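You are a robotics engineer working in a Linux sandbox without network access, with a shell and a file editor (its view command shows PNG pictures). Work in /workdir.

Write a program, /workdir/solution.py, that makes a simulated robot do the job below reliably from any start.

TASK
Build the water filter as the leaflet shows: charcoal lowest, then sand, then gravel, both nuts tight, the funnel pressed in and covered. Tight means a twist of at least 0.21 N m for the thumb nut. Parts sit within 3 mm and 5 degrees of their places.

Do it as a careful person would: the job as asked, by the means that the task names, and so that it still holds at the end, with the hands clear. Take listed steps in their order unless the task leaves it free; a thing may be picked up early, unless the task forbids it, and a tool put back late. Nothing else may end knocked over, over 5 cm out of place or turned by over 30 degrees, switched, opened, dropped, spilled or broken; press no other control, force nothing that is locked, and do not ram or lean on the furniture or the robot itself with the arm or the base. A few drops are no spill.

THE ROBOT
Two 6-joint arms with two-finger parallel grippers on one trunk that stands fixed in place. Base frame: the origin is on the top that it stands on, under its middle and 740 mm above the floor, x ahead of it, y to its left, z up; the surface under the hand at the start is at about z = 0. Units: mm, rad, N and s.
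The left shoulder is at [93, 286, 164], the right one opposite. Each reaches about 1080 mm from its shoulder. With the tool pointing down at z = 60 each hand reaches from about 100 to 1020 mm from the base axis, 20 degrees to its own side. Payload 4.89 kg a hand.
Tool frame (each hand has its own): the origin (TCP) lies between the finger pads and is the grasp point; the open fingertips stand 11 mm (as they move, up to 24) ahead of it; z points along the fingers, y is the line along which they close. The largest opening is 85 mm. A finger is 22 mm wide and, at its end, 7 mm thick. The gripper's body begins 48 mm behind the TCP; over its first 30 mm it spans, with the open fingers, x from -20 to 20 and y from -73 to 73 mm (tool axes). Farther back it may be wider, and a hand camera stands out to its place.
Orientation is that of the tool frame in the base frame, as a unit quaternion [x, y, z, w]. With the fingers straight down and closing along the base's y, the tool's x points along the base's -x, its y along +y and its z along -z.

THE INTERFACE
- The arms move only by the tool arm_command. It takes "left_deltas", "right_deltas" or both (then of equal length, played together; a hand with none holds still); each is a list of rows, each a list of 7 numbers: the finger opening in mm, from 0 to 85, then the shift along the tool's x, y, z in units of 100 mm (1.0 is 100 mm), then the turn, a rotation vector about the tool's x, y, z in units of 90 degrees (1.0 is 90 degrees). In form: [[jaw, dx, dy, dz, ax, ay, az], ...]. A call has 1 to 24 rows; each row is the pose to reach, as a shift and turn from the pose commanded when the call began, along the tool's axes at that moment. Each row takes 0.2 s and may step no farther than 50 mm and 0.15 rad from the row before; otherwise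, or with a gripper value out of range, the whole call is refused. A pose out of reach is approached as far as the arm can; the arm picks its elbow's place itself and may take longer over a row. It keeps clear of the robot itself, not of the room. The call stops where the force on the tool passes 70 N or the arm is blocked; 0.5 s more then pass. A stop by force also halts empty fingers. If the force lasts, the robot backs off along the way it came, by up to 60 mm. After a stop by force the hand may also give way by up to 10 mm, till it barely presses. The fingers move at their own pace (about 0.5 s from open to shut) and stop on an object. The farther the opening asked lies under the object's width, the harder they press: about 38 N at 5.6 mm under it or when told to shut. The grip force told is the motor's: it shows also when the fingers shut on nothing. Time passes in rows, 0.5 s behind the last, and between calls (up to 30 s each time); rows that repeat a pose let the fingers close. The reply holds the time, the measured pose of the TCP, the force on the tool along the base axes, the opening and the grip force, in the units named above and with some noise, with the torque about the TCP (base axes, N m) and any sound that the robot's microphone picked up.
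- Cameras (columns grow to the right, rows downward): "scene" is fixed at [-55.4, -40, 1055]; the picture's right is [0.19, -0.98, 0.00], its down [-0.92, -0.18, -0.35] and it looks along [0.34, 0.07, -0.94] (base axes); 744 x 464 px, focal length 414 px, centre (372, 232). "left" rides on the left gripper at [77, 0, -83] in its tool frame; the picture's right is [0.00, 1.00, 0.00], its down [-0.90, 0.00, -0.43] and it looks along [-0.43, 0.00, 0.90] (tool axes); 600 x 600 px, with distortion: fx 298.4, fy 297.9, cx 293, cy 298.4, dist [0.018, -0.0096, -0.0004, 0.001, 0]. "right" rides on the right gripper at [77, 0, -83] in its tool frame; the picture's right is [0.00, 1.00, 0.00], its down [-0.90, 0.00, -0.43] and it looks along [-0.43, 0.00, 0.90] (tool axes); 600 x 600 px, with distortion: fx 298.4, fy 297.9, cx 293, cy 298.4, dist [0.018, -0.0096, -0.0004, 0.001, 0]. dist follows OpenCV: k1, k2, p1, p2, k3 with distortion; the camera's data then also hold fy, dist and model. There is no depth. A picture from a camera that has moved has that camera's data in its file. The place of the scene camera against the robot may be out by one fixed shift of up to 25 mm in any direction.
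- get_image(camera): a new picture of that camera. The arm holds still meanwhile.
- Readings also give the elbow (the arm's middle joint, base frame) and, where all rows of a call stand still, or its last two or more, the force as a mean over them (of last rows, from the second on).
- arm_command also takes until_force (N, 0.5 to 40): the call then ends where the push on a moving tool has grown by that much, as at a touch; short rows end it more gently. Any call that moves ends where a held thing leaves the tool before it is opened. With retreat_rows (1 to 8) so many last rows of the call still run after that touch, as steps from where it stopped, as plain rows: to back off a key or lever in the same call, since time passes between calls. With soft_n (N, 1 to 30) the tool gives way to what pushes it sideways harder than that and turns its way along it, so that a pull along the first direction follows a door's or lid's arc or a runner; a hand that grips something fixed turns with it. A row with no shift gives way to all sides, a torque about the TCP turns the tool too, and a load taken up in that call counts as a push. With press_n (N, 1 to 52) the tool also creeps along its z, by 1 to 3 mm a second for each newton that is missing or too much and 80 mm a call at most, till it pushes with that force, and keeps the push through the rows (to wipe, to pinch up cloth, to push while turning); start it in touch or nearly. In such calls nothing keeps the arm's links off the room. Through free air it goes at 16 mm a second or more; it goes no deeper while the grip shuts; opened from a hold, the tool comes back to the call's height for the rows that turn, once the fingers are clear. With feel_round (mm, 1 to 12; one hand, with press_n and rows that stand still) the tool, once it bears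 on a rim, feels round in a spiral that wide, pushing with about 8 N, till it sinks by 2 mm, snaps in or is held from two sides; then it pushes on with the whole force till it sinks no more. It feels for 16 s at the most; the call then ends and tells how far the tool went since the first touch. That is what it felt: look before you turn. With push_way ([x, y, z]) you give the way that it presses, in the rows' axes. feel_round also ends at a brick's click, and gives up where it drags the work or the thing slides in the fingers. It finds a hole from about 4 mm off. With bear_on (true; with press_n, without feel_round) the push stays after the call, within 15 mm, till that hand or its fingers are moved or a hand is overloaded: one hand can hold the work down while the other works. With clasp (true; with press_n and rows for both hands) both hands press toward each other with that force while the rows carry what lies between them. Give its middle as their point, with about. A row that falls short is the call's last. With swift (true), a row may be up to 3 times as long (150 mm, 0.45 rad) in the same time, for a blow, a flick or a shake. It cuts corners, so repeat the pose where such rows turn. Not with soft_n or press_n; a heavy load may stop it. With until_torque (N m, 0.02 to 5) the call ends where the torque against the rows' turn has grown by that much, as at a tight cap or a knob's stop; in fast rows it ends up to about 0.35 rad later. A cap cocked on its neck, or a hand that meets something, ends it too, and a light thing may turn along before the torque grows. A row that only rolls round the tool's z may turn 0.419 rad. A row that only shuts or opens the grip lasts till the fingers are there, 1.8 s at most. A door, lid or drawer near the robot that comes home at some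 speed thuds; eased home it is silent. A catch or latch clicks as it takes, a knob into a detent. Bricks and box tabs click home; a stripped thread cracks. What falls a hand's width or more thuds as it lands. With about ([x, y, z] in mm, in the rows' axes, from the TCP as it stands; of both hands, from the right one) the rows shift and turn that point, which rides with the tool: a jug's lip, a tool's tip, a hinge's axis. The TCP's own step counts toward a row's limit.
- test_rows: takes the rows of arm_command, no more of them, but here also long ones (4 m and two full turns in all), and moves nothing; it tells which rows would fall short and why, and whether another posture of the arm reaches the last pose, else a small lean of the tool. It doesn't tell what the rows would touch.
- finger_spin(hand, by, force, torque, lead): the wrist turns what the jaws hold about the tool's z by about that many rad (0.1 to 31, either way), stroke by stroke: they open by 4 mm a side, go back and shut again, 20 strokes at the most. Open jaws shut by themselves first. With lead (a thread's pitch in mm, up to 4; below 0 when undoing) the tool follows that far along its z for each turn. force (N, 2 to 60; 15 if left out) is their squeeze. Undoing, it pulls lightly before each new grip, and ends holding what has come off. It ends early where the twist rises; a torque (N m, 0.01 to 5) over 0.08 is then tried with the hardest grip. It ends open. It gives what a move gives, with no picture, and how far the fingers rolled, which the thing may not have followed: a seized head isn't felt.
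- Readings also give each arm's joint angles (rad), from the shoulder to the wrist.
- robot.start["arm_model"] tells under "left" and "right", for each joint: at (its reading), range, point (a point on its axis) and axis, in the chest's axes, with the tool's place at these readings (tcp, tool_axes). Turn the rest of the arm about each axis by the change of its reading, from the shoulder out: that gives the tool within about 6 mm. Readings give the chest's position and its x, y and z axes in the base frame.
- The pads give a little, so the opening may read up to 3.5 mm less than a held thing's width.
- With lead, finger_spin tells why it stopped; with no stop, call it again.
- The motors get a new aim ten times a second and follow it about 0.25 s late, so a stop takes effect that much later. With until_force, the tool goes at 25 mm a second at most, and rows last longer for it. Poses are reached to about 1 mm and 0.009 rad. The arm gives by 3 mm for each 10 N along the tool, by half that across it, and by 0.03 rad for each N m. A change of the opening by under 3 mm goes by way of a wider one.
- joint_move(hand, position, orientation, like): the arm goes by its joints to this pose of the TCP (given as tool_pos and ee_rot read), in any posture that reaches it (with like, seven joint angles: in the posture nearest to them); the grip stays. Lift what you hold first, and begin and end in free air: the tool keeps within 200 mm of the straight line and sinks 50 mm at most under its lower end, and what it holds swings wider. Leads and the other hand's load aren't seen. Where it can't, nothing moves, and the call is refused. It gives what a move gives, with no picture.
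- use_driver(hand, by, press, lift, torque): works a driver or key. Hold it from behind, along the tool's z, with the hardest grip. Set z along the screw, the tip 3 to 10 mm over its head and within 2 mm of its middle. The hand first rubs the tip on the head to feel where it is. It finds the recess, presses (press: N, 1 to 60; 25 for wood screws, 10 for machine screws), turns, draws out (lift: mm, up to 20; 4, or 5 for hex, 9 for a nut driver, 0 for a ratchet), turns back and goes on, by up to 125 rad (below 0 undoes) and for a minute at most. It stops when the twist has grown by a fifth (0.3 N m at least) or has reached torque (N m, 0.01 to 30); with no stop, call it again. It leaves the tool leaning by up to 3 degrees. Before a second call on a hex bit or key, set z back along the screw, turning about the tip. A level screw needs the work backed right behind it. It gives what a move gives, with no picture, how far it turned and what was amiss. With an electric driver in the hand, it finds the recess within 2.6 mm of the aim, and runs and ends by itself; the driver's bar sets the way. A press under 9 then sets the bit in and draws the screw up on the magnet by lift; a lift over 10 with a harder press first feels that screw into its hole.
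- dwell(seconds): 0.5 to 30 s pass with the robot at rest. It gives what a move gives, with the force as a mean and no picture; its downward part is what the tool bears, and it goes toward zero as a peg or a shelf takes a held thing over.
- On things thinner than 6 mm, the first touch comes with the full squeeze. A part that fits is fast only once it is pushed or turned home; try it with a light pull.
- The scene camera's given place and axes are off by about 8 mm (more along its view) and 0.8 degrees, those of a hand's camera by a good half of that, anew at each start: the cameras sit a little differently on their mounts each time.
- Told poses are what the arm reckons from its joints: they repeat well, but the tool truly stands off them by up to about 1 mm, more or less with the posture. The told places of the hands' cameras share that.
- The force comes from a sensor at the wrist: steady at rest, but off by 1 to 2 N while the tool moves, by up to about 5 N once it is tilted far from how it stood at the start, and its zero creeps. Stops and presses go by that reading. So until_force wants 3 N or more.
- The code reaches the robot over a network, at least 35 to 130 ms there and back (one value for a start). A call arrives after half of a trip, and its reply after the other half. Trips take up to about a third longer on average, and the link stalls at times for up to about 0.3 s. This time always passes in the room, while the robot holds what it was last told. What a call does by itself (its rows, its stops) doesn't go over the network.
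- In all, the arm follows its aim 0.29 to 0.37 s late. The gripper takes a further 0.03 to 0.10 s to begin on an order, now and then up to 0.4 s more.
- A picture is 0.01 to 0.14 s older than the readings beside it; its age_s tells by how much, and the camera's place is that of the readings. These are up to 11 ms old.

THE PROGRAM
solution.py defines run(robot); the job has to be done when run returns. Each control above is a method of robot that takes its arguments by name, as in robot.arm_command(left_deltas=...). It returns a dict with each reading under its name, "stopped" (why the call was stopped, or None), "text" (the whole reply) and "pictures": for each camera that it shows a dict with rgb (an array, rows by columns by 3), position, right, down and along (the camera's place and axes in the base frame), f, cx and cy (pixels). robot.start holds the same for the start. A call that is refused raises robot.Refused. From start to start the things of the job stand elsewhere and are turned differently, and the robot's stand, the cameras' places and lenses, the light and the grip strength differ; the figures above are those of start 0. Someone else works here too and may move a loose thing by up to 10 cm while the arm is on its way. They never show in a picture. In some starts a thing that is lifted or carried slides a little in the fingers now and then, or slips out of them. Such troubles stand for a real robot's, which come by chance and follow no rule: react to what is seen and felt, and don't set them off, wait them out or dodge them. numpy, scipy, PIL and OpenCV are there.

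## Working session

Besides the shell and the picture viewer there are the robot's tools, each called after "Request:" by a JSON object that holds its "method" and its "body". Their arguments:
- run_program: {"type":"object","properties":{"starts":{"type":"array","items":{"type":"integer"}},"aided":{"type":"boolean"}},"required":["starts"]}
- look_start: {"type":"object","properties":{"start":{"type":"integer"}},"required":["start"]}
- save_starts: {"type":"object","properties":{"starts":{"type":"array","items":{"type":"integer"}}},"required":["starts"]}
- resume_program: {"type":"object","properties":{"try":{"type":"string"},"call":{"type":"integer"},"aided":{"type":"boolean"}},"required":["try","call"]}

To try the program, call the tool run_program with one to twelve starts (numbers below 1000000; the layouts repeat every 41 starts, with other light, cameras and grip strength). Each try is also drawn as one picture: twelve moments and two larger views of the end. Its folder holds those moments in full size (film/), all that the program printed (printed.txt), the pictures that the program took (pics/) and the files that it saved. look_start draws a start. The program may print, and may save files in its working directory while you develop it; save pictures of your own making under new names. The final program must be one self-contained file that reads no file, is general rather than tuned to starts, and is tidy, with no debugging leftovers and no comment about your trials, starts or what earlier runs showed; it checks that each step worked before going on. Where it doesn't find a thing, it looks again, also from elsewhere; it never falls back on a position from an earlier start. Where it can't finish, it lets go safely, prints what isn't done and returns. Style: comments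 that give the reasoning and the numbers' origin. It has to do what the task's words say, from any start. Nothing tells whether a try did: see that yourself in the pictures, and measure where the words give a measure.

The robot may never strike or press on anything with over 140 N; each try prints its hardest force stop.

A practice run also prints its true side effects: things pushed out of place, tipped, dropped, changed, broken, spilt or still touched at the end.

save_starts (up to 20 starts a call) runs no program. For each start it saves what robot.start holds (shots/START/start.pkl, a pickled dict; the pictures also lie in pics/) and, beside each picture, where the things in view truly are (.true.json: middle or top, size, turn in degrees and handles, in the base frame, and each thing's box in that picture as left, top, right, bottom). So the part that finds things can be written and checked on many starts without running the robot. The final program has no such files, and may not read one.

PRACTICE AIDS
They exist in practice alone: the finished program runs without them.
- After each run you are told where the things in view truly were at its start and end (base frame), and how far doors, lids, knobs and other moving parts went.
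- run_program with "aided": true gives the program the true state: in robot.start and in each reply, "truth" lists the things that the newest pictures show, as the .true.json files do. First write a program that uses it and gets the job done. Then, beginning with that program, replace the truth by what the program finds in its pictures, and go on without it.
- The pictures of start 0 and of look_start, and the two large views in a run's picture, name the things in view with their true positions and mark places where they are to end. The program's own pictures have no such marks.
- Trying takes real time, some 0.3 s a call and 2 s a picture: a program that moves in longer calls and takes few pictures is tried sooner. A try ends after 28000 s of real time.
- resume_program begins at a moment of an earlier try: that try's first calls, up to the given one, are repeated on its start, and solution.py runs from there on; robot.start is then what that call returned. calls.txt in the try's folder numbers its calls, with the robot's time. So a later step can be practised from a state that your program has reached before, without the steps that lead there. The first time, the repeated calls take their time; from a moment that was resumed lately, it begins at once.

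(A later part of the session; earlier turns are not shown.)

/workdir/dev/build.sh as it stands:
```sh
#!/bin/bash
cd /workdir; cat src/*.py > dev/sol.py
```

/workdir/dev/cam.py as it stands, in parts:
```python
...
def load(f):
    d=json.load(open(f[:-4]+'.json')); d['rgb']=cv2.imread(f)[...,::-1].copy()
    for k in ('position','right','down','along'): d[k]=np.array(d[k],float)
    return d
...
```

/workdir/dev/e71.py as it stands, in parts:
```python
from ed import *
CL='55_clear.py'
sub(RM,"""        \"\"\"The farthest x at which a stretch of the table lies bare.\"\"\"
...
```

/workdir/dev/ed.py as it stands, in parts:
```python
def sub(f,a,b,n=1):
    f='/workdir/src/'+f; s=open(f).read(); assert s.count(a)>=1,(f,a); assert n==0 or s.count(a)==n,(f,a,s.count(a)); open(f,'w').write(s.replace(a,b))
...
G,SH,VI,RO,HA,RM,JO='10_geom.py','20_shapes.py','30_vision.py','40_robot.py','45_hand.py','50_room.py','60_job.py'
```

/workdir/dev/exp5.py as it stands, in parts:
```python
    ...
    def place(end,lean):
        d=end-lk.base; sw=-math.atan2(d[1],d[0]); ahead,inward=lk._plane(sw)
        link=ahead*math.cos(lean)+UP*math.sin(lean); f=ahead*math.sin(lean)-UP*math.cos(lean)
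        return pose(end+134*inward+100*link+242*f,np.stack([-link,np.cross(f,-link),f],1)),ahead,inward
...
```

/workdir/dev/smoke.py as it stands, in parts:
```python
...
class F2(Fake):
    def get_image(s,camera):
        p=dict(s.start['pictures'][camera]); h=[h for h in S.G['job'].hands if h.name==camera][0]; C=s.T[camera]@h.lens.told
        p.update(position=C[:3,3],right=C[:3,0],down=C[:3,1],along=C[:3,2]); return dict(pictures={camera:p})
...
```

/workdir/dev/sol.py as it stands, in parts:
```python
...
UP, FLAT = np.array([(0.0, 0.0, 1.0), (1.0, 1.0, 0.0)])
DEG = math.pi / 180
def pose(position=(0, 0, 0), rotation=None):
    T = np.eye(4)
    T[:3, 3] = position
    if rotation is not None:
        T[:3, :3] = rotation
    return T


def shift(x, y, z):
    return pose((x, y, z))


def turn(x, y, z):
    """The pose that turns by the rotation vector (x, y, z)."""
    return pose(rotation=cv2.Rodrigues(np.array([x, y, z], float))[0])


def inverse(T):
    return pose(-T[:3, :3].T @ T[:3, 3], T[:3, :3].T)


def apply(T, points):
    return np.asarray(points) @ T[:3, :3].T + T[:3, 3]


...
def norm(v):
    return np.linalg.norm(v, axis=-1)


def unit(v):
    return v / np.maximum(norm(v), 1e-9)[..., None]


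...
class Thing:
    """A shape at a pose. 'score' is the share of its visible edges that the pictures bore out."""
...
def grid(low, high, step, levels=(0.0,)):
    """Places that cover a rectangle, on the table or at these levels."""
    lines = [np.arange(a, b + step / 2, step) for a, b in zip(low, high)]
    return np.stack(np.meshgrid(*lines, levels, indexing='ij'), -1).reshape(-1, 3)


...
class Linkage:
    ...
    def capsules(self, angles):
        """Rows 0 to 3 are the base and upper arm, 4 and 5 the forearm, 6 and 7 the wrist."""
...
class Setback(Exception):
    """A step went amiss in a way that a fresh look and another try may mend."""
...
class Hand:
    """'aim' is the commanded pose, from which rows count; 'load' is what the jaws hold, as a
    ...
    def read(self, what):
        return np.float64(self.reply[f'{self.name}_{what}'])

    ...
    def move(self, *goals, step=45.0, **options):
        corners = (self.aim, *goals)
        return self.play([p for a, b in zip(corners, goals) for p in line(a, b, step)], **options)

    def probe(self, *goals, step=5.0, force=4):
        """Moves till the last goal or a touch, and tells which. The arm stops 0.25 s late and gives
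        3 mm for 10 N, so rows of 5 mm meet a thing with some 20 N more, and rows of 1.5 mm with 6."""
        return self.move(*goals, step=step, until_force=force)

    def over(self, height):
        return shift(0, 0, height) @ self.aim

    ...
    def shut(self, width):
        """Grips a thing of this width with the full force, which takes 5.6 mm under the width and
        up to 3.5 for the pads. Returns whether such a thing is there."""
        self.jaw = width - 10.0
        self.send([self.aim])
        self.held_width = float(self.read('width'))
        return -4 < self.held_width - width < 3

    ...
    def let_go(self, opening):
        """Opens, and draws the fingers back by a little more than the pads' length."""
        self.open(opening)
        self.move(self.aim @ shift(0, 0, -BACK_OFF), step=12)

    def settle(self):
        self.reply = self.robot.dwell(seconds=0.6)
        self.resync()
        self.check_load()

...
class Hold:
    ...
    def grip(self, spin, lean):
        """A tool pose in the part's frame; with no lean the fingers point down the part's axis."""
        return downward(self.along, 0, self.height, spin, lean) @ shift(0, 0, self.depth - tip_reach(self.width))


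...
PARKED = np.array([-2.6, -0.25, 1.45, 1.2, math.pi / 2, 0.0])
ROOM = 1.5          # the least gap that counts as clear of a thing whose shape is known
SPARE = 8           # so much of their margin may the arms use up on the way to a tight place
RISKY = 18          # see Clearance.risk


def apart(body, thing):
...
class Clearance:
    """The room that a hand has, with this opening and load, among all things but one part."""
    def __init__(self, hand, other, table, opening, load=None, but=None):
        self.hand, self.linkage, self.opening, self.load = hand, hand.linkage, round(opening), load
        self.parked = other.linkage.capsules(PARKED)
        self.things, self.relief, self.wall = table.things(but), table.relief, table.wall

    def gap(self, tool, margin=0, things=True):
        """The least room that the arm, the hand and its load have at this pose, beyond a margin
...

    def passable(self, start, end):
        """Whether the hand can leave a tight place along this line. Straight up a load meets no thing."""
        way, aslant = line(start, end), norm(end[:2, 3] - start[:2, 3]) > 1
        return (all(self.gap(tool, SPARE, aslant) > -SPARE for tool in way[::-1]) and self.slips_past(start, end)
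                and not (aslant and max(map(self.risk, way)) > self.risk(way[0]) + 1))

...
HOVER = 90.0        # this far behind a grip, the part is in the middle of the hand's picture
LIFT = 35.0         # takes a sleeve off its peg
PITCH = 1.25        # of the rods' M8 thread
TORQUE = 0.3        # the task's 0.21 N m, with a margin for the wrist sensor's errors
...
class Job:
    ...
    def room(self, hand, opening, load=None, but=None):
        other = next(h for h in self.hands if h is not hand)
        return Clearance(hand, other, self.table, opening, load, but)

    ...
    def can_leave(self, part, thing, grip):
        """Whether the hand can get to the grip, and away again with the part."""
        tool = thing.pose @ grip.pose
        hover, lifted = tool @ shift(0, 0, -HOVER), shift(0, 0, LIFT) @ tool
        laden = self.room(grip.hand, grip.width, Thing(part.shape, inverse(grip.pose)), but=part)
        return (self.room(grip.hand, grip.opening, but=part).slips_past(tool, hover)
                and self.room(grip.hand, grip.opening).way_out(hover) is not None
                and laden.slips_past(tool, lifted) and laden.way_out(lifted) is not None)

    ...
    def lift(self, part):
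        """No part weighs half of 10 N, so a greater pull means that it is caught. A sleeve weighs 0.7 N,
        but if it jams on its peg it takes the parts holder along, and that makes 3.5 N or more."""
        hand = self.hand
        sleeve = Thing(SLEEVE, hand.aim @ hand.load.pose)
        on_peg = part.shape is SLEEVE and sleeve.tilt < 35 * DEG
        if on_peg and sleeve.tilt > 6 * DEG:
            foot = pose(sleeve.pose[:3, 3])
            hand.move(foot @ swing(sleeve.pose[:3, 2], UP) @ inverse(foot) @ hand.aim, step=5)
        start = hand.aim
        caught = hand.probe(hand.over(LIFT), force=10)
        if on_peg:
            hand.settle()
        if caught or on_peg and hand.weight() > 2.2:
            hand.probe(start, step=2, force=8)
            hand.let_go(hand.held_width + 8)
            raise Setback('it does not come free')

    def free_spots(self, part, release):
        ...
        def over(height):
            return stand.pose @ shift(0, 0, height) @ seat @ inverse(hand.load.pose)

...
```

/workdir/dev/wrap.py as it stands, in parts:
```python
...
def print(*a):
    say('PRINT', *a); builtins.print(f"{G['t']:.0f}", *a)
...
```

View /workdir/view/a.png

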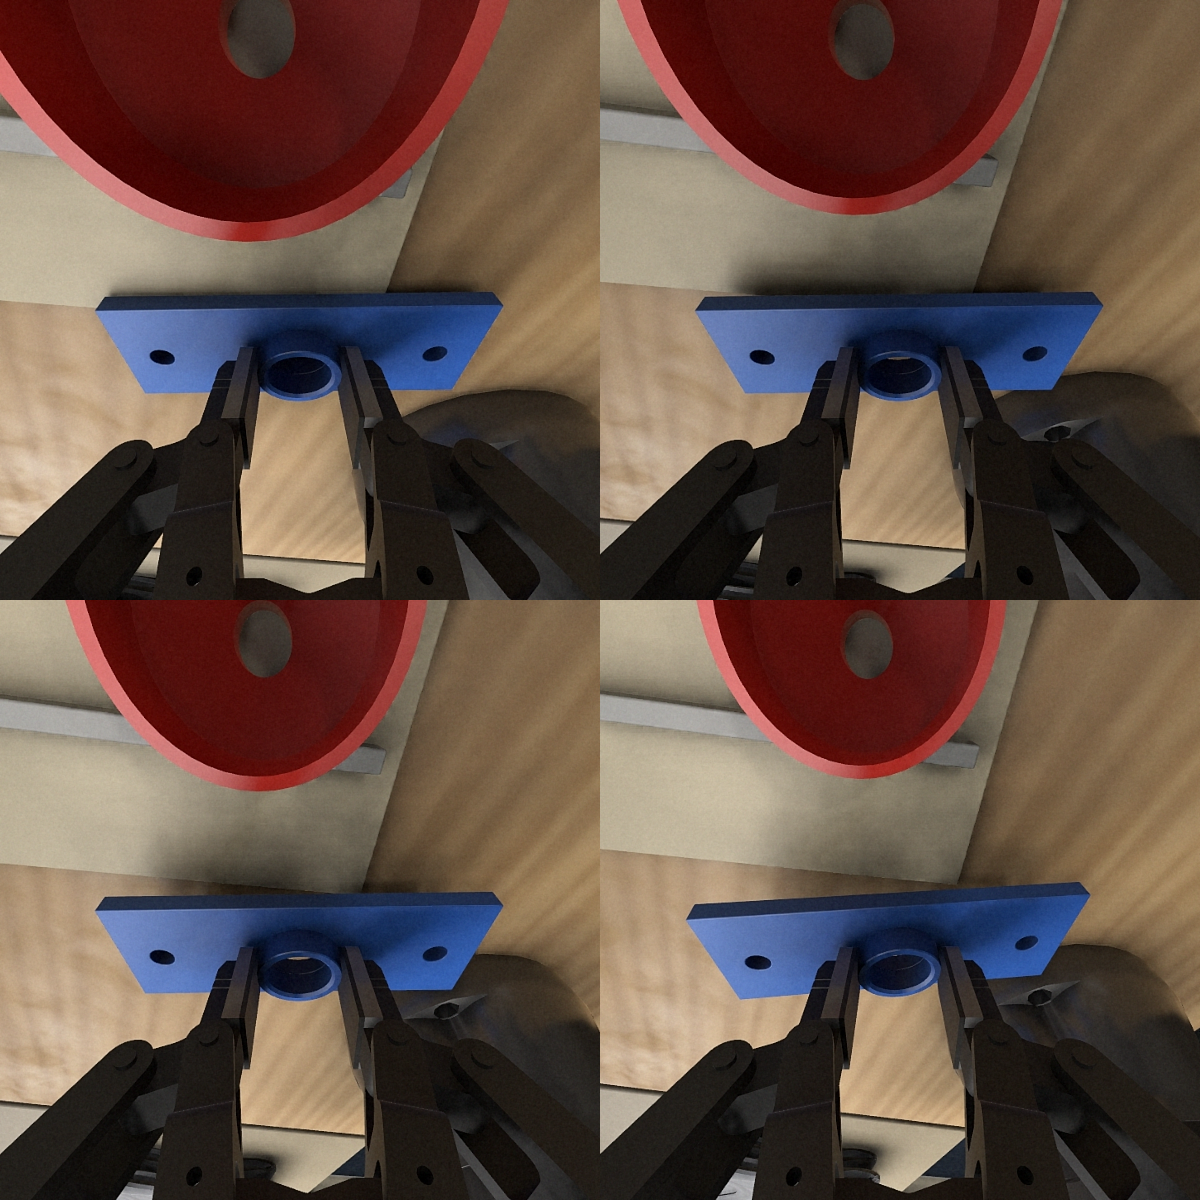

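```bash
cd /workdir; cat dev/sol.py > solution.py; cat >> solution.py <<'EOF'


def run(robot):
    h = Hand.__new__(Hand); h.robot, h.name, h.side, h.reply = robot, 'right', -1, robot.start
    h.aim = pose(h.read('tool_pos'), Rotation.from_quat(h.read('ee_rot')).as_matrix())
    h.jaw, h.load, h.held_width, h.tare, h.bumps = 46.0, None, 0.0, 0.0, []
    print('left joints', robot.start['left_joint angles'])
    h.shut(32)
    start = h.aim
    base = np.array([60, 420, 0.])
    plate = shift(200, 345, 13) @ turn(0, 0, 18 * DEG)
    held = inverse(start) @ plate
    def corners():
        P = h.aim @ held
        c = apply(P, np.array([(-70, 27, 0), (-70, -27, 0), (70, 27, 0.)]))
        return [(np.round(p).tolist(), round(float(norm((p - base) * FLAT)))) for p in c[:1]]
    h.move(h.over(12)); away = unit(np.array([65, -71, 0.]))
    h.move(pose(away * 30) @ h.aim)
    for z in (30, 45, 65, 100, 150):
        h.move(h.over(z - (h.aim @ held)[2, 3]))
        h.settle(); back = h.aim
        try:
            t = h.probe(pose(-away * 50) @ h.aim, step=1.5, force=3)
        except Setback as e:
            t = str(e)
        print(z, t, corners(), h.read('wrist_force'), h.read('torque'))
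        h.move(back)
    robot.get_image(camera='right')
EOF
grep -n "^TOP_PLATE" -A3 src/20_shapes.py
```

```text
186:TOP_PLATE = plate(0, [COLLAR], [COLLAR.edges(0, 2, 3)])
187-
188-SOLE = Box((-80, -50, 0), (80, 50, 12))
189-RING = Lathe([(28.2, 12), (31.8, 12), (31.8, 18), (28.2, 18)])
```

Request:
{"method": "resume_program", "body": {"try": "031_start83", "call": 268}}

```text
start 83: the program ran to its end; ended at 550 s after 27 calls; force stops 0; side effects: wf upper is still touched; picture: runs/033_start83/film.png
truly, at the start (base frame, mm): filter stand middle [345.0, 20.0, 111.0], turned -90.0 degrees; steel cup middle [260.0, -111.0, 26.0], turned -87.0 degrees; spacer sleeve middle [379.0, 341.0, 59.0], turned -80.0 degrees; spacer sleeve middle [388.0, 291.0, 59.0], turned -80.0 degrees; spout plate middle [114.0, 133.0, 12.0], turned -1.0 degrees; top plate middle [200.0, 345.0, 13.0], turned 18.0 degrees; charcoal cartridge middle [370.0, -129.0, 22.0], turned 120.0 degrees; sand cartridge middle [218.0, 33.0, 22.0], turned 100.0 degrees; gravel cartridge middle [167.0, -56.0, 22.0], turned 68.0 degrees; funnel lid middle [129.0, -153.0, 14.0], turned 106.0 degrees; thumb nut middle [441.0, -103.0, 8.0], turned 108.0 degrees; thumb nut middle [473.0, -3.0, 8.0], turned 50.0 degrees; funnel middle [239.0, 253.0, 31.0], turned 23.0 degrees; leaflet middle [614.0, 21.0, 133.0], turned -92.0 degrees; red fuse middle [397.0, -390.0, 23.0], turned -90.0 degrees
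truly, at the end (base frame, mm): filter stand middle [345.0, 20.0, 111.0], turned -90.0 degrees; top plate middle [218.0, 322.0, 150.0], turned 22.0 degrees; thumb nut middle [441.0, -103.0, 8.0], turned 108.0 degrees; thumb nut middle [473.0, -3.0, 8.0], turned 50.0 degrees; funnel middle [239.0, 253.0, 31.0], turned 23.0 degrees; parts holder middle [308.0, 257.0, 14.0], turned -80.0 degrees
left joints [-2.608, -0.251, 0.0, 1.449, 1.197, 1.567, -0.007]
30 False [([111.0, 364.0, 30.0], 76)] [ 0.4 -0.2 -1.3] [ 0.05  0.03 -0.01]
45 True [([128.0, 347.0, 46.0], 100)] [ 2.9  2.7 -1.2] [-0.01  0.01 -0.16]
65 True [([128.0, 346.0, 65.0], 100)] [ 3.8  1.  -0.4] [-0.01  0.06 -0.05]
100 False [([109.0, 363.0, 100.0], 75)] [ 1.5  0.4 -0.6] [-0.02  0.19  0.04]
150 False [([109.0, 363.0, 150.0], 75)] [ 0.7  1.1 -1.4] [-0.15  0.08  0.03]
```

```bash
cd /workdir; cp solution.py dev/probe_base.py; cp dev/sol.py solution.py
```

```text
(no output)
```

```bash
cd /workdir; cat dev/sol.py > solution.py; cat >> solution.py <<'EOF'


def run(robot):
    import pickle
    def mk(name, side):
        h = Hand.__new__(Hand); h.robot, h.name, h.side, h.reply = robot, name, side, robot.start
        h.aim = pose(h.read('tool_pos'), Rotation.from_quat(h.read('ee_rot')).as_matrix())
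        h.jaw, h.load, h.held_width, h.tare, h.bumps = float(h.read('width')), None, 0.0, 0.0, []
        return h
    h, L = mk('right', -1), mk('left', 1)
    h.shut(32)
    start = h.aim
    base = np.array([60, 420, 0.])
    plate = shift(200, 345, 13) @ turn(0, 0, 18 * DEG)
    held = inverse(start) @ plate
    def corners():
        P = h.aim @ held
        c = apply(P, np.array([(-70, 27, 0), (-70, -27, 0), (70, 27, 0.)]))
        return [(np.round(p).tolist(), round(float(norm((p - base) * FLAT)))) for p in c[:2]]
    h.move(h.over(12)); away = unit(np.array([65, -71, 0.]))
    h.move(pose(away * 30) @ h.aim)
    h.move(h.over(60 - (h.aim @ held)[2, 3]))
    def feel(tag, way):
        h.settle(); back = h.aim; f0, t0 = h.read('wrist_force'), h.read('torque')
        try:
            t = h.probe(pose(way) @ h.aim, step=1.0, force=3)
        except Setback as e:
            t = str(e)
        print(tag, t, corners(), np.round(h.read('wrist_force') - f0, 1), np.round(h.read('torque') - t0, 2))
        h.move(back)
    home = h.aim
    feel('home', -away * 50)
    for dy in (-40, -80):
        h.move(shift(0, 0, 40) @ h.aim, shift(0, dy, 40 + 30) @ home, shift(0, dy, 25) @ home)
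        feel(f'dy {dy}', np.array([-70, 0, 0.]))
    h.move(shift(0, 0, 40) @ h.aim, shift(0, 0, 40) @ home, home)
    L0 = L.aim
    for a in (-0.3, -0.8, 0.25):
        L.move(*[pose(base) @ turn(0, 0, b) @ pose(-base) @ L0 for b in np.linspace(0, a, 6)[1:]])
        print(L.read('joint angles'))
        feel(f'swivel {a}', -away * 50)
        L.move(*[pose(base) @ turn(0, 0, b) @ pose(-base) @ L0 for b in np.linspace(a, 0, 6)[1:]])
EOF
```

```text
(no output)
```

Request:
{"method": "resume_program", "body": {"try": "031_start83", "call": 268}}

```text
start 83: the program ran to its end; ended at 589 s after 38 calls; force stops 0; side effects: wf upper is still touched; picture: runs/034_start83/film.png
truly, at the start (base frame, mm): filter stand middle [345.0, 20.0, 111.0], turned -90.0 degrees; steel cup middle [260.0, -111.0, 26.0], turned -87.0 degrees; spacer sleeve middle [379.0, 341.0, 59.0], turned -80.0 degrees; spacer sleeve middle [388.0, 291.0, 59.0], turned -80.0 degrees; spout plate middle [114.0, 133.0, 12.0], turned -1.0 degrees; top plate middle [200.0, 345.0, 13.0], turned 18.0 degrees; charcoal cartridge middle [370.0, -129.0, 22.0], turned 120.0 degrees; sand cartridge middle [218.0, 33.0, 22.0], turned 100.0 degrees; gravel cartridge middle [167.0, -56.0, 22.0], turned 68.0 degrees; funnel lid middle [129.0, -153.0, 14.0], turned 106.0 degrees; thumb nut middle [441.0, -103.0, 8.0], turned 108.0 degrees; thumb nut middle [473.0, -3.0, 8.0], turned 50.0 degrees; funnel middle [239.0, 253.0, 31.0], turned 23.0 degrees; leaflet middle [614.0, 21.0, 133.0], turned -92.0 degrees; red fuse middle [397.0, -390.0, 23.0], turned -90.0 degrees
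truly, at the end (base frame, mm): filter stand middle [345.0, 20.0, 111.0], turned -90.0 degrees; top plate middle [221.0, 322.0, 61.0], turned 22.0 degrees; thumb nut middle [441.0, -103.0, 8.0], turned 108.0 degrees; thumb nut middle [473.0, -3.0, 8.0], turned 50.0 degrees; funnel middle [239.0, 253.0, 31.0], turned 23.0 degrees; parts holder middle [308.0, 257.0, 14.0], turned -80.0 degrees
home True [([125.0, 350.0, 60.0], 95), ([141.0, 299.0, 60.0], 146)] [ 0.3 -0.2  0.2] [-0.03  0.01  0.02]
dy -40 False [([75.0, 287.0, 85.0], 134), ([92.0, 236.0, 85.0], 187)] [-0.1  0.1  0.1] [-0.01 -0.03 -0.02]
dy -80 False [([75.0, 247.0, 85.0], 174), ([92.0, 195.0, 85.0], 227)] [ 1.   0.  -0.1] [-0.01  0.13  0.05]
[-2.307 -0.25   0.     1.447  1.194  1.567 -0.009]
swivel -0.3 True [([124.0, 350.0, 59.0], 95), ([141.0, 299.0, 59.0], 146)] [-0.2 -1.3 -0.6] [ 0.06 -0.03  0.07]
[-1.813 -0.251  0.     1.447  1.196  1.569 -0.009]
swivel -0.8 out of reach [([145.0, 326.0, 60.0], 127), ([162.0, 275.0, 60.0], 177)] [ 0.1  0.2 -0.2] [-0.02  0.01  0.  ]
[-2.868 -0.25   0.     1.449  1.196  1.567 -0.01 ]
swivel 0.25 True [([124.0, 350.0, 60.0], 95), ([141.0, 298.0, 60.0], 146)] [-0.6 -1.5  0. ] [-0.04 -0.12  0.12]
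```

```bash
cd /workdir; cp solution.py dev/probe_base.py; cp dev/sol.py solution.py
```

```text
(no output)
```

```bash
cd /workdir/dev; grep -n "^def grid" -A8 ../src/*.py; cat > e79.py <<'EOF'
from ed import *
CL='55_clear.py'
sub(CL, """RISKY = 18          # see Clearance.risk
""", """RISKY = 18          # see Clearance.risk
LIFT = 35.0         # takes a sleeve off its peg
""")
sub(JO, """LIFT = 35.0         # takes a sleeve off its peg
""", "")
sub(CL, """        self.parked = other.linkage.capsules(PARKED)
""", """        self.parked, self.bases = other.linkage.capsules(PARKED), (hand.linkage.base, other.linkage.base)
""")
sub(CL, """    def passable(self, start, end):""", '''    def lift_off(self, tool):
        """The corners of the way by which the load leaves its place. From 38 mm over the table up, an
        arm's base bears on things 100 mm from its axis; a plate's end is first drawn out from under that."""
        skin, low = apply(tool, self.load.skin), shift(0, 0, 12) @ tool
        for aside in sorted(grid((-45, -45), (45, 45), 15), key=norm):
            if all(norm((skin + aside - base) * FLAT).min() > 108 for base in self.bases):
                if not aside.any():
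                    break
                if self.gap(pose(aside) @ low) > ROOM:
                    return [low, pose(aside) @ low, pose(aside + LIFT * UP) @ tool]
        return [shift(0, 0, LIFT) @ tool]

    def passable(self, start, end):''')
sub(JO, """        hover, lifted = tool @ shift(0, 0, -HOVER), shift(0, 0, LIFT) @ tool
        laden = self.room(grip.hand, grip.width, Thing(part.shape, inverse(grip.pose)), but=part)
""", """        laden = self.room(grip.hand, grip.width, Thing(part.shape, inverse(grip.pose)), but=part)
        hover, lifted = tool @ shift(0, 0, -HOVER), laden.lift_off(tool)[-1]
""")
sub(JO, """        caught = hand.probe(hand.over(LIFT), force=10)
""", """        caught = hand.probe(*self.room(hand, hand.opening, hand.load).lift_off(start), force=10)
""")
sub(JO, """            hand.let_go(hand.held_width + 8)
            raise Setback('it does not come free')""", """            hand.let_go(hand.held_width + 8)
            self.failed_grips.append(start)
            raise Setback('it does not come free')""")
EOF
PYTHONPATH=/workdir/dev python3 e79.py; cd ..; dev/mk.sh; awk 'length>115' dev/sol.py; cd dev; python3 - <<'EOF'
from sol import *
print(sorted(grid((-45, -45), (45, 45), 15), key=norm)[:6], len(grid((-45, -45), (45, 45), 15)))
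EOF
export OMP_NUM_THREADS=1; time ./allsmoke.sh 1 13 2>&1 | tail -n 12 | cut -c1-300
```

```text
../src/30_vision.py:412:def grid(low, high, step, levels=(0.0,)):
../src/30_vision.py-413-    """Places that cover a rectangle, on the table or at these levels."""
../src/30_vision.py-414-    lines = [np.arange(a, b + step / 2, step) for a, b in zip(low, high)]
../src/30_vision.py-415-    return np.stack(np.meshgrid(*lines, levels, indexing='ij'), -1).reshape(-1, 3)
../src/30_vision.py-416-
../src/30_vision.py-417-
../src/30_vision.py-418-def calibrate(marks, views):
../src/30_vision.py-419-    """Moves each camera's mount, and the marks, till all views agree. A mark is a thing, its hue
../src/30_vision.py-420-    and its slack: how far it may be off, as a twist about its middle. Returns them as moved."""
[array([0., 0., 0.]), array([-15.,   0.,   0.]), array([  0., -15.,   0.]), array([ 0., 15.,  0.]), array([15.,  0.,  0.]), array([-15., -15.,   0.])] 49
== 1: [l w20 l15 tl15 r3.1 p26] [r w32 l15 tl8 r0.0 p21.3] [r w30 l15 tl15 r0.4 p0] SET(set_down:first)   The filter is built.; 
== 13: [r w24 l0 tl22 r0.0 p21.8]   The filter is built.; 
real	0m49.222s
user	1m20.964s
sys	0m2.126s
```

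```bash
cd /workdir; dev/build.sh; cp dev/sol.py solution.py; rm -rf src_035; cp -r src src_035
```

```text
(no output)
```

Request:
{"method": "run_program", "body": {"starts": [83,96,97,98,99,100,101,102,103,104,105,106]}}

```text
start 83: the program ran to its end; ended at 2075 s after 936 calls; force stops 0; side effects: none; picture: runs/035_start83/film.png
truly, at the start (base frame, mm): filter stand middle [345.0, 20.0, 111.0], turned -90.0 degrees; steel cup middle [260.0, -111.0, 26.0], turned -87.0 degrees; spacer sleeve middle [379.0, 341.0, 59.0], turned -80.0 degrees; spacer sleeve middle [388.0, 291.0, 59.0], turned -80.0 degrees; spout plate middle [114.0, 133.0, 12.0], turned -1.0 degrees; top plate middle [200.0, 345.0, 13.0], turned 18.0 degrees; charcoal cartridge middle [370.0, -129.0, 22.0], turned 120.0 degrees; sand cartridge middle [218.0, 33.0, 22.0], turned 100.0 degrees; gravel cartridge middle [167.0, -56.0, 22.0], turned 68.0 degrees; funnel lid middle [129.0, -153.0, 14.0], turned 106.0 degrees; thumb nut middle [441.0, -103.0, 8.0], turned 108.0 degrees; thumb nut middle [473.0, -3.0, 8.0], turned 50.0 degrees; funnel middle [239.0, 253.0, 31.0], turned 23.0 degrees; leaflet middle [614.0, 21.0, 133.0], turned -92.0 degrees; red fuse middle [397.0, -390.0, 23.0], turned -90.0 degrees
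truly, at the end (base frame, mm): filter stand middle [345.0, 20.0, 111.0], turned -90.0 degrees; steel cup middle [345.0, 20.0, 38.0], turned -73.0 degrees; spacer sleeve middle [345.0, 77.0, 142.0], turned 159.0 degrees; spacer sleeve middle [344.0, -35.0, 142.0], turned 158.0 degrees; spout plate middle [345.0, 20.0, 83.0], turned -91.0 degrees; top plate middle [345.0, 20.0, 206.0], turned -91.0 degrees; charcoal cartridge middle [345.0, 20.0, 109.0], turned 135.0 degrees; sand cartridge middle [345.0, 19.0, 145.0], turned 79.0 degrees; gravel cartridge middle [345.0, 19.0, 181.0], turned 52.0 degrees; funnel lid middle [345.0, 20.0, 264.0], turned 105.0 degrees; thumb nut middle [345.0, -36.0, 212.0], turned -4.0 degrees; thumb nut middle [346.0, 76.0, 212.0], turned 59.0 degrees; funnel middle [345.0, 20.0, 232.0], turned -22.0 degrees
second nut: it left the fingers
second nut: the hand met something on its way down
second nut: the fingers did not get hold of it
second nut: the fingers did not get hold of it
second nut: it left the fingers
second nut: it left the fingers
The filter is built.

start 96: the program ran to its end; ended at 1124 s after 436 calls; force stops 0; side effects: none; picture: runs/035_start96/film.png
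truly, at the start (base frame, mm): filter stand middle [388.0, -71.0, 111.0], turned -86.0 degrees; steel cup middle [265.0, -332.0, 26.0], turned -56.0 degrees; spacer sleeve middle [362.0, 232.0, 59.0], turned -102.0 degrees; spacer sleeve middle [352.0, 183.0, 59.0], turned -102.0 degrees; spout plate middle [253.0, 30.0, 12.0], turned -120.0 degrees; top plate middle [212.0, 269.0, 21.0], turned -122.0 degrees; charcoal cartridge middle [363.0, -341.0, 22.0], turned 168.0 degrees; sand cartridge middle [271.0, -89.0, 22.0], turned -3.0 degrees; gravel cartridge middle [151.0, -227.0, 22.0], turned 2.0 degrees; funnel lid middle [425.0, -224.0, 14.0], turned 160.0 degrees; thumb nut middle [341.0, -200.0, 8.0], turned 9.0 degrees; thumb nut middle [466.0, -378.0, 8.0], turned 175.0 degrees; funnel middle [460.0, 219.0, 26.0], turned 129.0 degrees; leaflet middle [599.0, -105.0, 133.0], turned -89.0 degrees; red fuse middle [397.0, -490.0, 23.0], turned -90.0 degrees; blue fuse middle [397.0, -526.0, 23.0], turned -90.0 degrees
truly, at the end (base frame, mm): filter stand middle [386.0, -71.0, 111.0], turned -85.0 degrees; steel cup middle [384.0, -71.0, 38.0], turned -36.0 degrees; spacer sleeve middle [380.0, -15.0, 142.0], turned -37.0 degrees; spacer sleeve middle [390.0, -127.0, 142.0], turned -172.0 degrees; spout plate middle [385.0, -72.0, 83.0], turned -85.0 degrees; top plate middle [385.0, -72.0, 206.0], turned 95.0 degrees; charcoal cartridge middle [385.0, -71.0, 109.0], turned -127.0 degrees; sand cartridge middle [385.0, -70.0, 145.0], turned 1.0 degrees; gravel cartridge middle [385.0, -71.0, 181.0], turned 36.0 degrees; funnel lid middle [384.0, -71.0, 264.0], turned -179.0 degrees; thumb nut middle [381.0, -15.0, 212.0], turned 3.0 degrees; thumb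 nut middle [390.0, -127.0, 212.0], turned 169.0 degrees; funnel middle [385.0, -72.0, 232.0], turned 119.0 degrees
The filter is built.

start 97: the program ran to its end; ended at 1170 s after 490 calls; force stops 0; side effects: none; picture: runs/035_start97/film.png
truly, at the start (base frame, mm): filter stand middle [401.0, 39.0, 111.0], turned -34.0 degrees; steel cup middle [115.0, -104.0, 26.0], turned -110.0 degrees; spacer sleeve middle [435.0, 310.0, 59.0], turned -91.0 degrees; spacer sleeve middle [434.0, 260.0, 59.0], turned -91.0 degrees; spout plate middle [167.0, 151.0, 12.0], turned 26.0 degrees; top plate middle [321.0, 325.0, 20.0], turned -140.0 degrees; charcoal cartridge middle [222.0, -66.0, 22.0], turned -9.0 degrees; sand cartridge middle [341.0, -284.0, 22.0], turned -122.0 degrees; gravel cartridge middle [439.0, -183.0, 22.0], turned -97.0 degrees; funnel lid middle [459.0, -272.0, 14.0], turned 147.0 degrees; thumb nut middle [301.0, -100.0, 8.0], turned 87.0 degrees; thumb nut middle [466.0, -96.0, 8.0], turned -7.0 degrees; funnel middle [323.0, 190.0, 32.0], turned 169.0 degrees; leaflet middle [614.0, -10.0, 133.0], turned -90.0 degrees; red fuse middle [397.0, -390.0, 23.0], turned -90.0 degrees; blue fuse middle [397.0, -426.0, 23.0], turned -90.0 degrees
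truly, at the end (base frame, mm): filter stand middle [400.0, 38.0, 111.0], turned -34.0 degrees; steel cup middle [400.0, 38.0, 38.0], turned -159.0 degrees; spacer sleeve middle [354.0, 70.0, 142.0], turned 129.0 degrees; spout plate middle [400.0, 38.0, 83.0], turned -34.0 degrees; top plate middle [399.0, 38.0, 206.0], turned 146.0 degrees; charcoal cartridge middle [400.0, 38.0, 109.0], turned -44.0 degrees; sand cartridge middle [399.0, 38.0, 145.0], turned -112.0 degrees; funnel lid middle [399.0, 39.0, 264.0], turned 157.0 degrees; thumb nut middle [354.0, 70.0, 212.0], turned 87.0 degrees; thumb nut middle [447.0, 7.0, 212.0], turned -23.0 degrees; funnel middle [399.0, 38.0, 232.0], turned -166.0 degrees
gravel: the fingers did not get hold of it
The filter is built.

start 98: the program ran to its end; ended at 1262 s after 506 calls; force stops 0; side effects: none; picture: runs/035_start98/film.png
truly, at the start (base frame, mm): filter stand middle [182.0, 123.0, 111.0], turned 150.0 degrees; steel cup middle [254.0, -73.0, 26.0], turned 35.0 degrees; spacer sleeve middle [410.0, 468.0, 59.0], turned -81.0 degrees; spacer sleeve middle [418.0, 419.0, 59.0], turned -81.0 degrees; spout plate middle [216.0, 440.0, 17.0], turned -117.0 degrees; top plate middle [409.0, 563.0, 10.0], turned 141.0 degrees; charcoal cartridge middle [155.0, -51.0, 22.0], turned 95.0 degrees; sand cartridge middle [445.0, -81.0, 22.0], turned -178.0 degrees; gravel cartridge middle [444.0, 64.0, 22.0], turned 117.0 degrees; funnel lid middle [400.0, -166.0, 14.0], turned -10.0 degrees; thumb nut middle [209.0, -159.0, 8.0], turned -85.0 degrees; thumb nut middle [589.0, -193.0, 8.0], turned 16.0 degrees; funnel middle [336.0, 95.0, 26.0], turned -19.0 degrees; leaflet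 middle [614.0, 90.0, 133.0], turned -90.0 degrees; parts holder middle [337.0, 386.0, 14.0], turned -81.0 degrees; red fuse middle [397.0, -290.0, 23.0], turned -90.0 degrees
truly, at the end (base frame, mm): filter stand middle [182.0, 123.0, 111.0], turned 149.0 degrees; spout plate middle [181.0, 122.0, 83.0], turned -31.0 degrees; top plate middle [181.0, 122.0, 206.0], turned 149.0 degrees; funnel lid middle [180.0, 122.0, 264.0], turned -11.0 degrees; thumb nut middle [134.0, 151.0, 212.0], turned 114.0 degrees; thumb nut middle [230.0, 94.0, 212.0], turned -53.0 degrees; funnel middle [181.0, 122.0, 232.0], turned -35.0 degrees
The filter is built.

start 99: the program ran to its end; ended at 1220 s after 450 calls; force stops 0; side effects: none; picture: runs/035_start99/film.png
truly, at the start (base frame, mm): filter stand middle [318.0, -149.0, 111.0], turned 12.0 degrees; steel cup middle [340.0, -20.0, 26.0], turned 86.0 degrees; spacer sleeve middle [321.0, 281.0, 59.0], turned -91.0 degrees; spacer sleeve middle [320.0, 231.0, 59.0], turned -91.0 degrees; spout plate middle [108.0, 214.0, 13.0], turned 16.0 degrees; charcoal cartridge middle [245.0, -265.0, 22.0], turned -4.0 degrees; sand cartridge middle [184.0, 14.0, 22.0], turned 51.0 degrees; gravel cartridge middle [137.0, -189.0, 22.0], turned -18.0 degrees; funnel lid middle [226.0, -362.0, 14.0], turned 15.0 degrees; thumb nut middle [335.0, -308.0, 8.0], turned -159.0 degrees; thumb nut middle [405.0, 70.0, 8.0], turned -16.0 degrees; funnel middle [441.0, 283.0, 26.0], turned -118.0 degrees; leaflet middle [541.0, -39.0, 133.0], turned -91.0 degrees; red fuse middle [347.0, -440.0, 23.0], turned -90.0 degrees; blue fuse middle [347.0, -476.0, 23.0], turned -90.0 degrees; yellow fuse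 middle [347.0, -512.0, 23.0], turned -90.0 degrees
truly, at the end (base frame, mm): filter stand middle [317.0, -148.0, 111.0], turned 12.0 degrees; steel cup middle [318.0, -149.0, 38.0], turned 98.0 degrees; spacer sleeve middle [372.0, -137.0, 142.0], turned -125.0 degrees; spacer sleeve middle [263.0, -159.0, 142.0], turned 124.0 degrees; spout plate middle [317.0, -148.0, 83.0], turned -169.0 degrees; top plate middle [318.0, -148.0, 206.0], turned 12.0 degrees; charcoal cartridge middle [317.0, -147.0, 109.0], turned 172.0 degrees; sand cartridge middle [317.0, -147.0, 145.0], turned 78.0 degrees; gravel cartridge middle [317.0, -147.0, 181.0], turned 23.0 degrees; funnel lid middle [317.0, -148.0, 264.0], turned -4.0 degrees; thumb nut middle [372.0, -137.0, 212.0], turned -161.0 degrees; thumb nut middle [263.0, -160.0, 212.0], turned -87.0 degrees; funnel middle [318.0, -148.0, 232.0], turned -137.0 degrees
The filter is built.

start 100: the program ran to its end; ended at 1720 s after 767 calls; force stops 0; side effects: none; picture: runs/035_start100/film.png
truly, at the start (base frame, mm): filter stand middle [404.0, -6.0, 111.0], turned 28.0 degrees; steel cup middle [164.0, -91.0, 26.0], turned -35.0 degrees; spacer sleeve middle [381.0, 306.0, 59.0], turned -82.0 degrees; spacer sleeve middle [388.0, 257.0, 59.0], turned -82.0 degrees; spout plate middle [271.0, 267.0, 18.0], turned 48.0 degrees; top plate middle [161.0, 41.0, 10.0], turned -110.0 degrees; charcoal cartridge middle [279.0, -134.0, 22.0], turned -107.0 degrees; sand cartridge middle [387.0, -139.0, 22.0], turned 57.0 degrees; gravel cartridge middle [256.0, -217.0, 22.0], turned 23.0 degrees; funnel lid middle [435.0, -254.0, 14.0], turned -43.0 degrees; thumb nut middle [273.0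, -68.0, 8.0], turned 104.0 degrees; thumb nut middle [217.0, -295.0, 8.0], turned 50.0 degrees; funnel middle [426.0, 109.0, 22.0], turned -140.0 degrees; leaflet middle [614.0, -10.0, 133.0], turned -90.0 degrees; red fuse middle [397.0, -390.0, 23.0], turned -90.0 degrees; parts holder middle [307.0, 225.0, 14.0], turned -82.0 degrees
truly, at the end (base frame, mm): filter stand middle [403.0, -6.0, 111.0], turned 28.0 degrees; steel cup middle [402.0, -5.0, 38.0], turned 11.0 degrees; spacer sleeve middle [452.0, 20.0, 142.0], turned -114.0 degrees; spacer sleeve middle [353.0, -32.0, 142.0], turned -114.0 degrees; spout plate middle [402.0, -6.0, 83.0], turned 28.0 degrees; top plate middle [402.0, -6.0, 206.0], turned -152.0 degrees; charcoal cartridge middle [403.0, -6.0, 109.0], turned -78.0 degrees; sand cartridge middle [403.0, -6.0, 145.0], turned 85.0 degrees; gravel cartridge middle [403.0, -6.0, 181.0], turned 53.0 degrees; funnel lid middle [403.0, -5.0, 264.0], turned 0.0 degrees; thumb nut middle [453.0, 20.0, 212.0], turned 59.0 degrees; thumb nut middle [354.0, -32.0, 212.0], turned 16.0 degrees; funnel middle [402.0, -6.0, 232.0], turned 69.0 degrees
cup: it left the fingers
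spout plate: it left the fingers
spout plate: it is not where it was
The filter is built.

start 101: the program ran to its end; ended at 1164 s after 486 calls; force stops 0; side effects: none; picture: runs/035_start101/film.png
truly, at the start (base frame, mm): filter stand middle [352.0, 0.0, 111.0], turned 4.0 degrees; steel cup middle [309.0, -142.0, 26.0], turned 14.0 degrees; spacer sleeve middle [465.0, 291.0, 59.0], turned -95.0 degrees; spacer sleeve middle [460.0, 242.0, 59.0], turned -95.0 degrees; spout plate middle [146.0, 4.0, 12.0], turned -86.0 degrees; top plate middle [266.0, 306.0, 15.0], turned 25.0 degrees; charcoal cartridge middle [429.0, -181.0, 22.0], turned 137.0 degrees; sand cartridge middle [213.0, -122.0, 22.0], turned -172.0 degrees; gravel cartridge middle [294.0, -240.0, 22.0], turned 147.0 degrees; funnel lid middle [541.0, -314.0, 14.0], turned -167.0 degrees; thumb nut middle [403.0, -100.0, 8.0], turned 6.0 degrees; thumb nut middle [396.0, -276.0, 8.0], turned 11.0 degrees; funnel middle [162.0, 198.0, 26.0], turned -92.0 degrees; leaflet middle [614.0, -10.0, 133.0], turned -90.0 degrees; red fuse middle [397.0, -390.0, 23.0], turned -90.0 degrees; blue fuse middle [397.0, -426.0, 23.0], turned -90.0 degrees
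truly, at the end (base frame, mm): filter stand middle [351.0, 0.0, 111.0], turned 4.0 degrees; steel cup middle [351.0, -1.0, 38.0], turned 34.0 degrees; spacer sleeve middle [296.0, -4.0, 142.0], turned -121.0 degrees; spacer sleeve middle [407.0, 4.0, 142.0], turned -47.0 degrees; spout plate middle [351.0, 0.0, 83.0], turned -176.0 degrees; top plate middle [352.0, 0.0, 206.0], turned 4.0 degrees; charcoal cartridge middle [351.0, 0.0, 109.0], turned 171.0 degrees; sand cartridge middle [352.0, 1.0, 145.0], turned -137.0 degrees; gravel cartridge middle [352.0, 0.0, 181.0], turned 167.0 degrees; funnel lid middle [353.0, 0.0, 264.0], turned -133.0 degrees; thumb nut middle [407.0, 4.0, 212.0], turned -20.0 degrees; thumb nut middle [295.0, -4.0, 212.0], turned 32.0 degrees; funnel middle [352.0, 0.0, 232.0], turned -133.0 degrees
sand: the fingers did not get hold of it
The filter is built.

start 102: the program ran to its end; ended at 1204 s after 503 calls; force stops 0; side effects: none; picture: runs/035_start102/film.png
truly, at the start (base frame, mm): filter stand middle [233.0, -59.0, 111.0], turned 89.0 degrees; steel cup middle [369.0, -284.0, 26.0], turned -141.0 degrees; spacer sleeve middle [371.0, 349.0, 59.0], turned -83.0 degrees; spacer sleeve middle [377.0, 299.0, 59.0], turned -83.0 degrees; spout plate middle [165.0, 148.0, 12.0], turned -39.0 degrees; top plate middle [300.0, 270.0, 27.0], turned -83.0 degrees; charcoal cartridge middle [70.0, -101.0, 22.0], turned -17.0 degrees; sand cartridge middle [464.0, -283.0, 22.0], turned -112.0 degrees; gravel cartridge middle [109.0, -299.0, 22.0], turned 98.0 degrees; funnel lid middle [344.0, -155.0, 14.0], turned -163.0 degrees; thumb nut middle [268.0, -247.0, 8.0], turned 134.0 degrees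; thumb nut middle [415.0, -78.0, 8.0], turned 57.0 degrees; funnel middle [421.0, 99.0, 26.0], turned 95.0 degrees; leaflet middle [572.0, 9.0, 133.0], turned -90.0 degrees; red fuse middle [347.0, -390.0, 23.0], turned -90.0 degrees; blue fuse middle [347.0, -426.0, 23.0], turned -90.0 degrees
truly, at the end (base frame, mm): filter stand middle [233.0, -59.0, 111.0], turned 89.0 degrees; steel cup middle [233.0, -60.0, 38.0], turned -98.0 degrees; spacer sleeve middle [234.0, -3.0, 142.0], turned 142.0 degrees; spacer sleeve middle [231.0, -116.0, 142.0], turned -143.0 degrees; spout plate middle [232.0, -60.0, 83.0], turned -91.0 degrees; top plate middle [232.0, -60.0, 206.0], turned -91.0 degrees; charcoal cartridge middle [232.0, -61.0, 109.0], turned -48.0 degrees; sand cartridge middle [232.0, -61.0, 145.0], turned -53.0 degrees; gravel cartridge middle [232.0, -61.0, 181.0], turned -82.0 degrees; funnel lid middle [232.0, -61.0, 264.0], turned -149.0 degrees; thumb nut middle [234.0, -3.0, 212.0], turned 136.0 degrees; thumb nut middle [232.0, -115.0, 212.0], turned 52.0 degrees; funnel middle [232.0, -60.0, 232.0], turned 94.0 degrees
sand: the fingers did not get hold of it
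The filter is built.

start 103: the program ran to its end; ended at 1331 s after 515 calls; force stops 0; side effects: none; picture: runs/035_start103/film.png
truly, at the start (base frame, mm): filter stand middle [312.0, 66.0, 111.0], turned -91.0 degrees; steel cup middle [185.0, -105.0, 26.0], turned 51.0 degrees; spacer sleeve middle [384.0, 366.0, 59.0], turned -100.0 degrees; spacer sleeve middle [375.0, 316.0, 59.0], turned -100.0 degrees; spout plate middle [114.0, 277.0, 12.0], turned -154.0 degrees; top plate middle [309.0, 402.0, 19.0], turned -76.0 degrees; charcoal cartridge middle [129.0, -246.0, 22.0], turned -173.0 degrees; sand cartridge middle [334.0, -150.0, 22.0], turned -3.0 degrees; gravel cartridge middle [168.0, -3.0, 22.0], turned -174.0 degrees; funnel lid middle [534.0, -294.0, 14.0], turned 167.0 degrees; thumb nut middle [300.0, -86.0, 8.0], turned 4.0 degrees; thumb nut middle [103.0, -144.0, 8.0], turned -57.0 degrees; funnel middle [122.0, 98.0, 26.0], turned -6.0 degrees; leaflet middle [553.0, 92.0, 133.0], turned -87.0 degrees; parts holder middle [288.0, 311.0, 14.0], turned -100.0 degrees; red fuse middle [347.0, -340.0, 23.0], turned -90.0 degrees
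truly, at the end (base frame, mm): filter stand middle [312.0, 66.0, 111.0], turned -91.0 degrees; steel cup middle [312.0, 65.0, 38.0], turned 50.0 degrees; spacer sleeve middle [314.0, 122.0, 142.0], turned -84.0 degrees; spacer sleeve middle [311.0, 9.0, 142.0], turned -70.0 degrees; spout plate middle [312.0, 65.0, 83.0], turned -91.0 degrees; top plate middle [312.0, 65.0, 206.0], turned -91.0 degrees; charcoal cartridge middle [311.0, 65.0, 109.0], turned -145.0 degrees; sand cartridge middle [311.0, 65.0, 145.0], turned 11.0 degrees; gravel cartridge middle [311.0, 65.0, 181.0], turned 169.0 degrees; funnel lid middle [311.0, 65.0, 264.0], turned -150.0 degrees; thumb nut middle [314.0, 122.0, 212.0], turned -143.0 degrees; thumb nut middle [311.0, 10.0, 212.0], turned 114.0 degrees; funnel middle [312.0, 65.0, 232.0], turned -37.0 degrees
The filter is built.

start 104: the program ran to its end; ended at 654 s after 309 calls; force stops 0; side effects: none; picture: runs/035_start104/film.png
truly, at the start (base frame, mm): filter stand middle [272.0, -39.0, 111.0], turned 82.0 degrees; steel cup middle [292.0, -270.0, 26.0], turned -5.0 degrees; spacer sleeve middle [291.0, 316.0, 59.0], turned -72.0 degrees; spacer sleeve middle [307.0, 269.0, 59.0], turned -72.0 degrees; spout plate middle [124.0, 183.0, 18.0], turned 111.0 degrees; top plate middle [237.0, 224.0, 27.0], turned -72.0 degrees; charcoal cartridge middle [152.0, -252.0, 22.0], turned 172.0 degrees; sand cartridge middle [136.0, -106.0, 22.0], turned 105.0 degrees; gravel cartridge middle [391.0, -30.0, 22.0], turned 111.0 degrees; funnel lid middle [377.0, -302.0, 14.0], turned -74.0 degrees; thumb nut middle [503.0, -272.0, 8.0], turned -101.0 degrees; thumb nut middle [63.0, -93.0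, 8.0], turned 6.0 degrees; funnel middle [333.0, -173.0, 26.0], turned 83.0 degrees; leaflet middle [549.0, -13.0, 133.0], turned -92.0 degrees; red fuse middle [347.0, -440.0, 23.0], turned -90.0 degrees; blue fuse middle [347.0, -476.0, 23.0], turned -90.0 degrees
truly, at the end (base frame, mm): filter stand middle [272.0, -39.0, 111.0], turned 82.0 degrees; steel cup middle [271.0, -39.0, 38.0], turned 31.0 degrees; spacer sleeve middle [291.0, 316.0, 59.0], turned -72.0 degrees; spacer sleeve middle [307.0, 269.0, 59.0], turned -72.0 degrees; spout plate middle [124.0, 183.0, 18.0], turned 111.0 degrees; top plate middle [237.0, 224.0, 27.0], turned -72.0 degrees; charcoal cartridge middle [152.0, -252.0, 22.0], turned 172.0 degrees; sand cartridge middle [136.0, -106.0, 22.0], turned 105.0 degrees; gravel cartridge middle [391.0, -30.0, 22.0], turned 111.0 degrees; funnel lid middle [377.0, -302.0, 14.0], turned -74.0 degrees; thumb nut middle [503.0, -272.0, 8.0], turned -101.0 degrees; thumb nut middle [63.0, -93.0, 8.0], turned 6.0 degrees; funnel middle [333.0, -173.0, 26.0], turned 83.0 degrees
spout plate: it is not where it was
the spout plate is not to be seen
Not done: spout plate, charcoal, sand, gravel, first sleeve, second sleeve, top plate, first nut, second nut, funnel, lid

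start 105: the program ran to its end; ended at 1297 s after 513 calls; force stops 0; side effects: none; picture: runs/035_start105/film.png
truly, at the start (base frame, mm): filter stand middle [212.0, -109.0, 111.0], turned -90.0 degrees; steel cup middle [370.0, -116.0, 26.0], turned 170.0 degrees; spacer sleeve middle [295.0, 291.0, 59.0], turned -67.0 degrees; spacer sleeve middle [314.0, 245.0, 59.0], turned -67.0 degrees; spout plate middle [174.0, 255.0, 17.0], turned 115.0 degrees; top plate middle [112.0, -59.0, 10.0], turned -95.0 degrees; charcoal cartridge middle [490.0, -382.0, 22.0], turned 21.0 degrees; sand cartridge middle [347.0, 13.0, 22.0], turned -93.0 degrees; gravel cartridge middle [196.0, -242.0, 22.0], turned 116.0 degrees; funnel lid middle [18.0, -267.0, 14.0], turned 68.0 degrees; thumb nut middle [310.0, -363.0, 8.0], turned -140.0 degrees; funnel middle [322.0, 133.0, 31.0], turned -45.0 degrees; leaflet middle [514.0, -110.0, 133.0], turned -90.0 degrees; red fuse middle [297.0, -490.0, 23.0], turned -90.0 degrees; blue fuse middle [297.0, -526.0, 23.0], turned -90.0 degrees; battery cell middle [217.0, -490.0, 38.0], turned -90.0 degrees
truly, at the end (base frame, mm): filter stand middle [212.0, -108.0, 111.0], turned -89.0 degrees; steel cup middle [211.0, -108.0, 38.0], turned -174.0 degrees; spacer sleeve middle [212.0, -163.0, 142.0], turned -6.0 degrees; spacer sleeve middle [211.0, -51.0, 142.0], turned -5.0 degrees; spout plate middle [212.0, -107.0, 83.0], turned 91.0 degrees; top plate middle [211.0, -107.0, 206.0], turned -90.0 degrees; charcoal cartridge middle [212.0, -107.0, 109.0], turned -53.0 degrees; sand cartridge middle [211.0, -107.0, 145.0], turned -108.0 degrees; gravel cartridge middle [212.0, -108.0, 181.0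], turned 132.0 degrees; funnel lid middle [212.0, -107.0, 264.0], turned -8.0 degrees; thumb nut middle [211.0, -52.0, 212.0], turned -166.0 degrees; thumb nut middle [212.0, -164.0, 212.0], turned 20.0 degrees; funnel middle [211.0, -107.0, 232.0], turned 120.0 degrees
spout plate: it left the fingers
The filter is built.

start 106: the program ran to its end; ended at 1634 s after 647 calls; force stops 0; side effects: none; picture: runs/035_start106/film.png
truly, at the start (base frame, mm): filter stand middle [339.0, 121.0, 111.0], turned 147.0 degrees; steel cup middle [212.0, -19.0, 26.0], turned -147.0 degrees; spacer sleeve middle [410.0, 422.0, 59.0], turned -99.0 degrees; spacer sleeve middle [402.0, 372.0, 59.0], turned -99.0 degrees; spout plate middle [232.0, 323.0, 17.0], turned -153.0 degrees; top plate middle [332.0, 489.0, 13.0], turned 86.0 degrees; charcoal cartridge middle [256.0, -163.0, 22.0], turned 52.0 degrees; sand cartridge middle [397.0, -45.0, 22.0], turned 126.0 degrees; gravel cartridge middle [378.0, -143.0, 22.0], turned -164.0 degrees; funnel lid middle [530.0, -186.0, 14.0], turned 151.0 degrees; thumb nut middle [169.0, -122.0, 8.0], turned 21.0 degrees; thumb nut middle [478.0, 53.0, 8.0], turned 141.0 degrees; funnel middle [546.0, 468.0, 26.0], turned 24.0 degrees; leaflet middle [615.0, 105.0, 133.0], turned -91.0 degrees; parts holder middle [315.0, 365.0, 14.0], turned -99.0 degrees; red fuse middle [397.0, -290.0, 23.0], turned -90.0 degrees
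truly, at the end (base frame, mm): filter stand middle [338.0, 120.0, 111.0], turned 146.0 degrees; steel cup middle [338.0, 120.0, 38.0], turned -180.0 degrees; spacer sleeve middle [385.0, 88.0, 142.0], turned 137.0 degrees; spacer sleeve middle [292.0, 150.0, 142.0], turned -11.0 degrees; spout plate middle [338.0, 120.0, 83.0], turned 146.0 degrees; top plate middle [338.0, 120.0, 206.0], turned -34.0 degrees; charcoal cartridge middle [338.0, 120.0, 109.0], turned 33.0 degrees; sand cartridge middle [338.0, 120.0, 145.0], turned 108.0 degrees; gravel cartridge middle [338.0, 121.0, 181.0], turned 178.0 degrees; funnel lid middle [338.0, 119.0, 264.0], turned 162.0 degrees; thumb nut middle [385.0, 89.0, 212.0], turned 8.0 degrees; thumb nut middle [292.0, 151.0, 212.0], turned 88.0 degrees; funnel middle [338.0, 120.0, 232.0], turned -25.0 degrees
spout plate: it left the fingers
spout plate: leant on something
second sleeve: it left the fingers
The filter is built.
```

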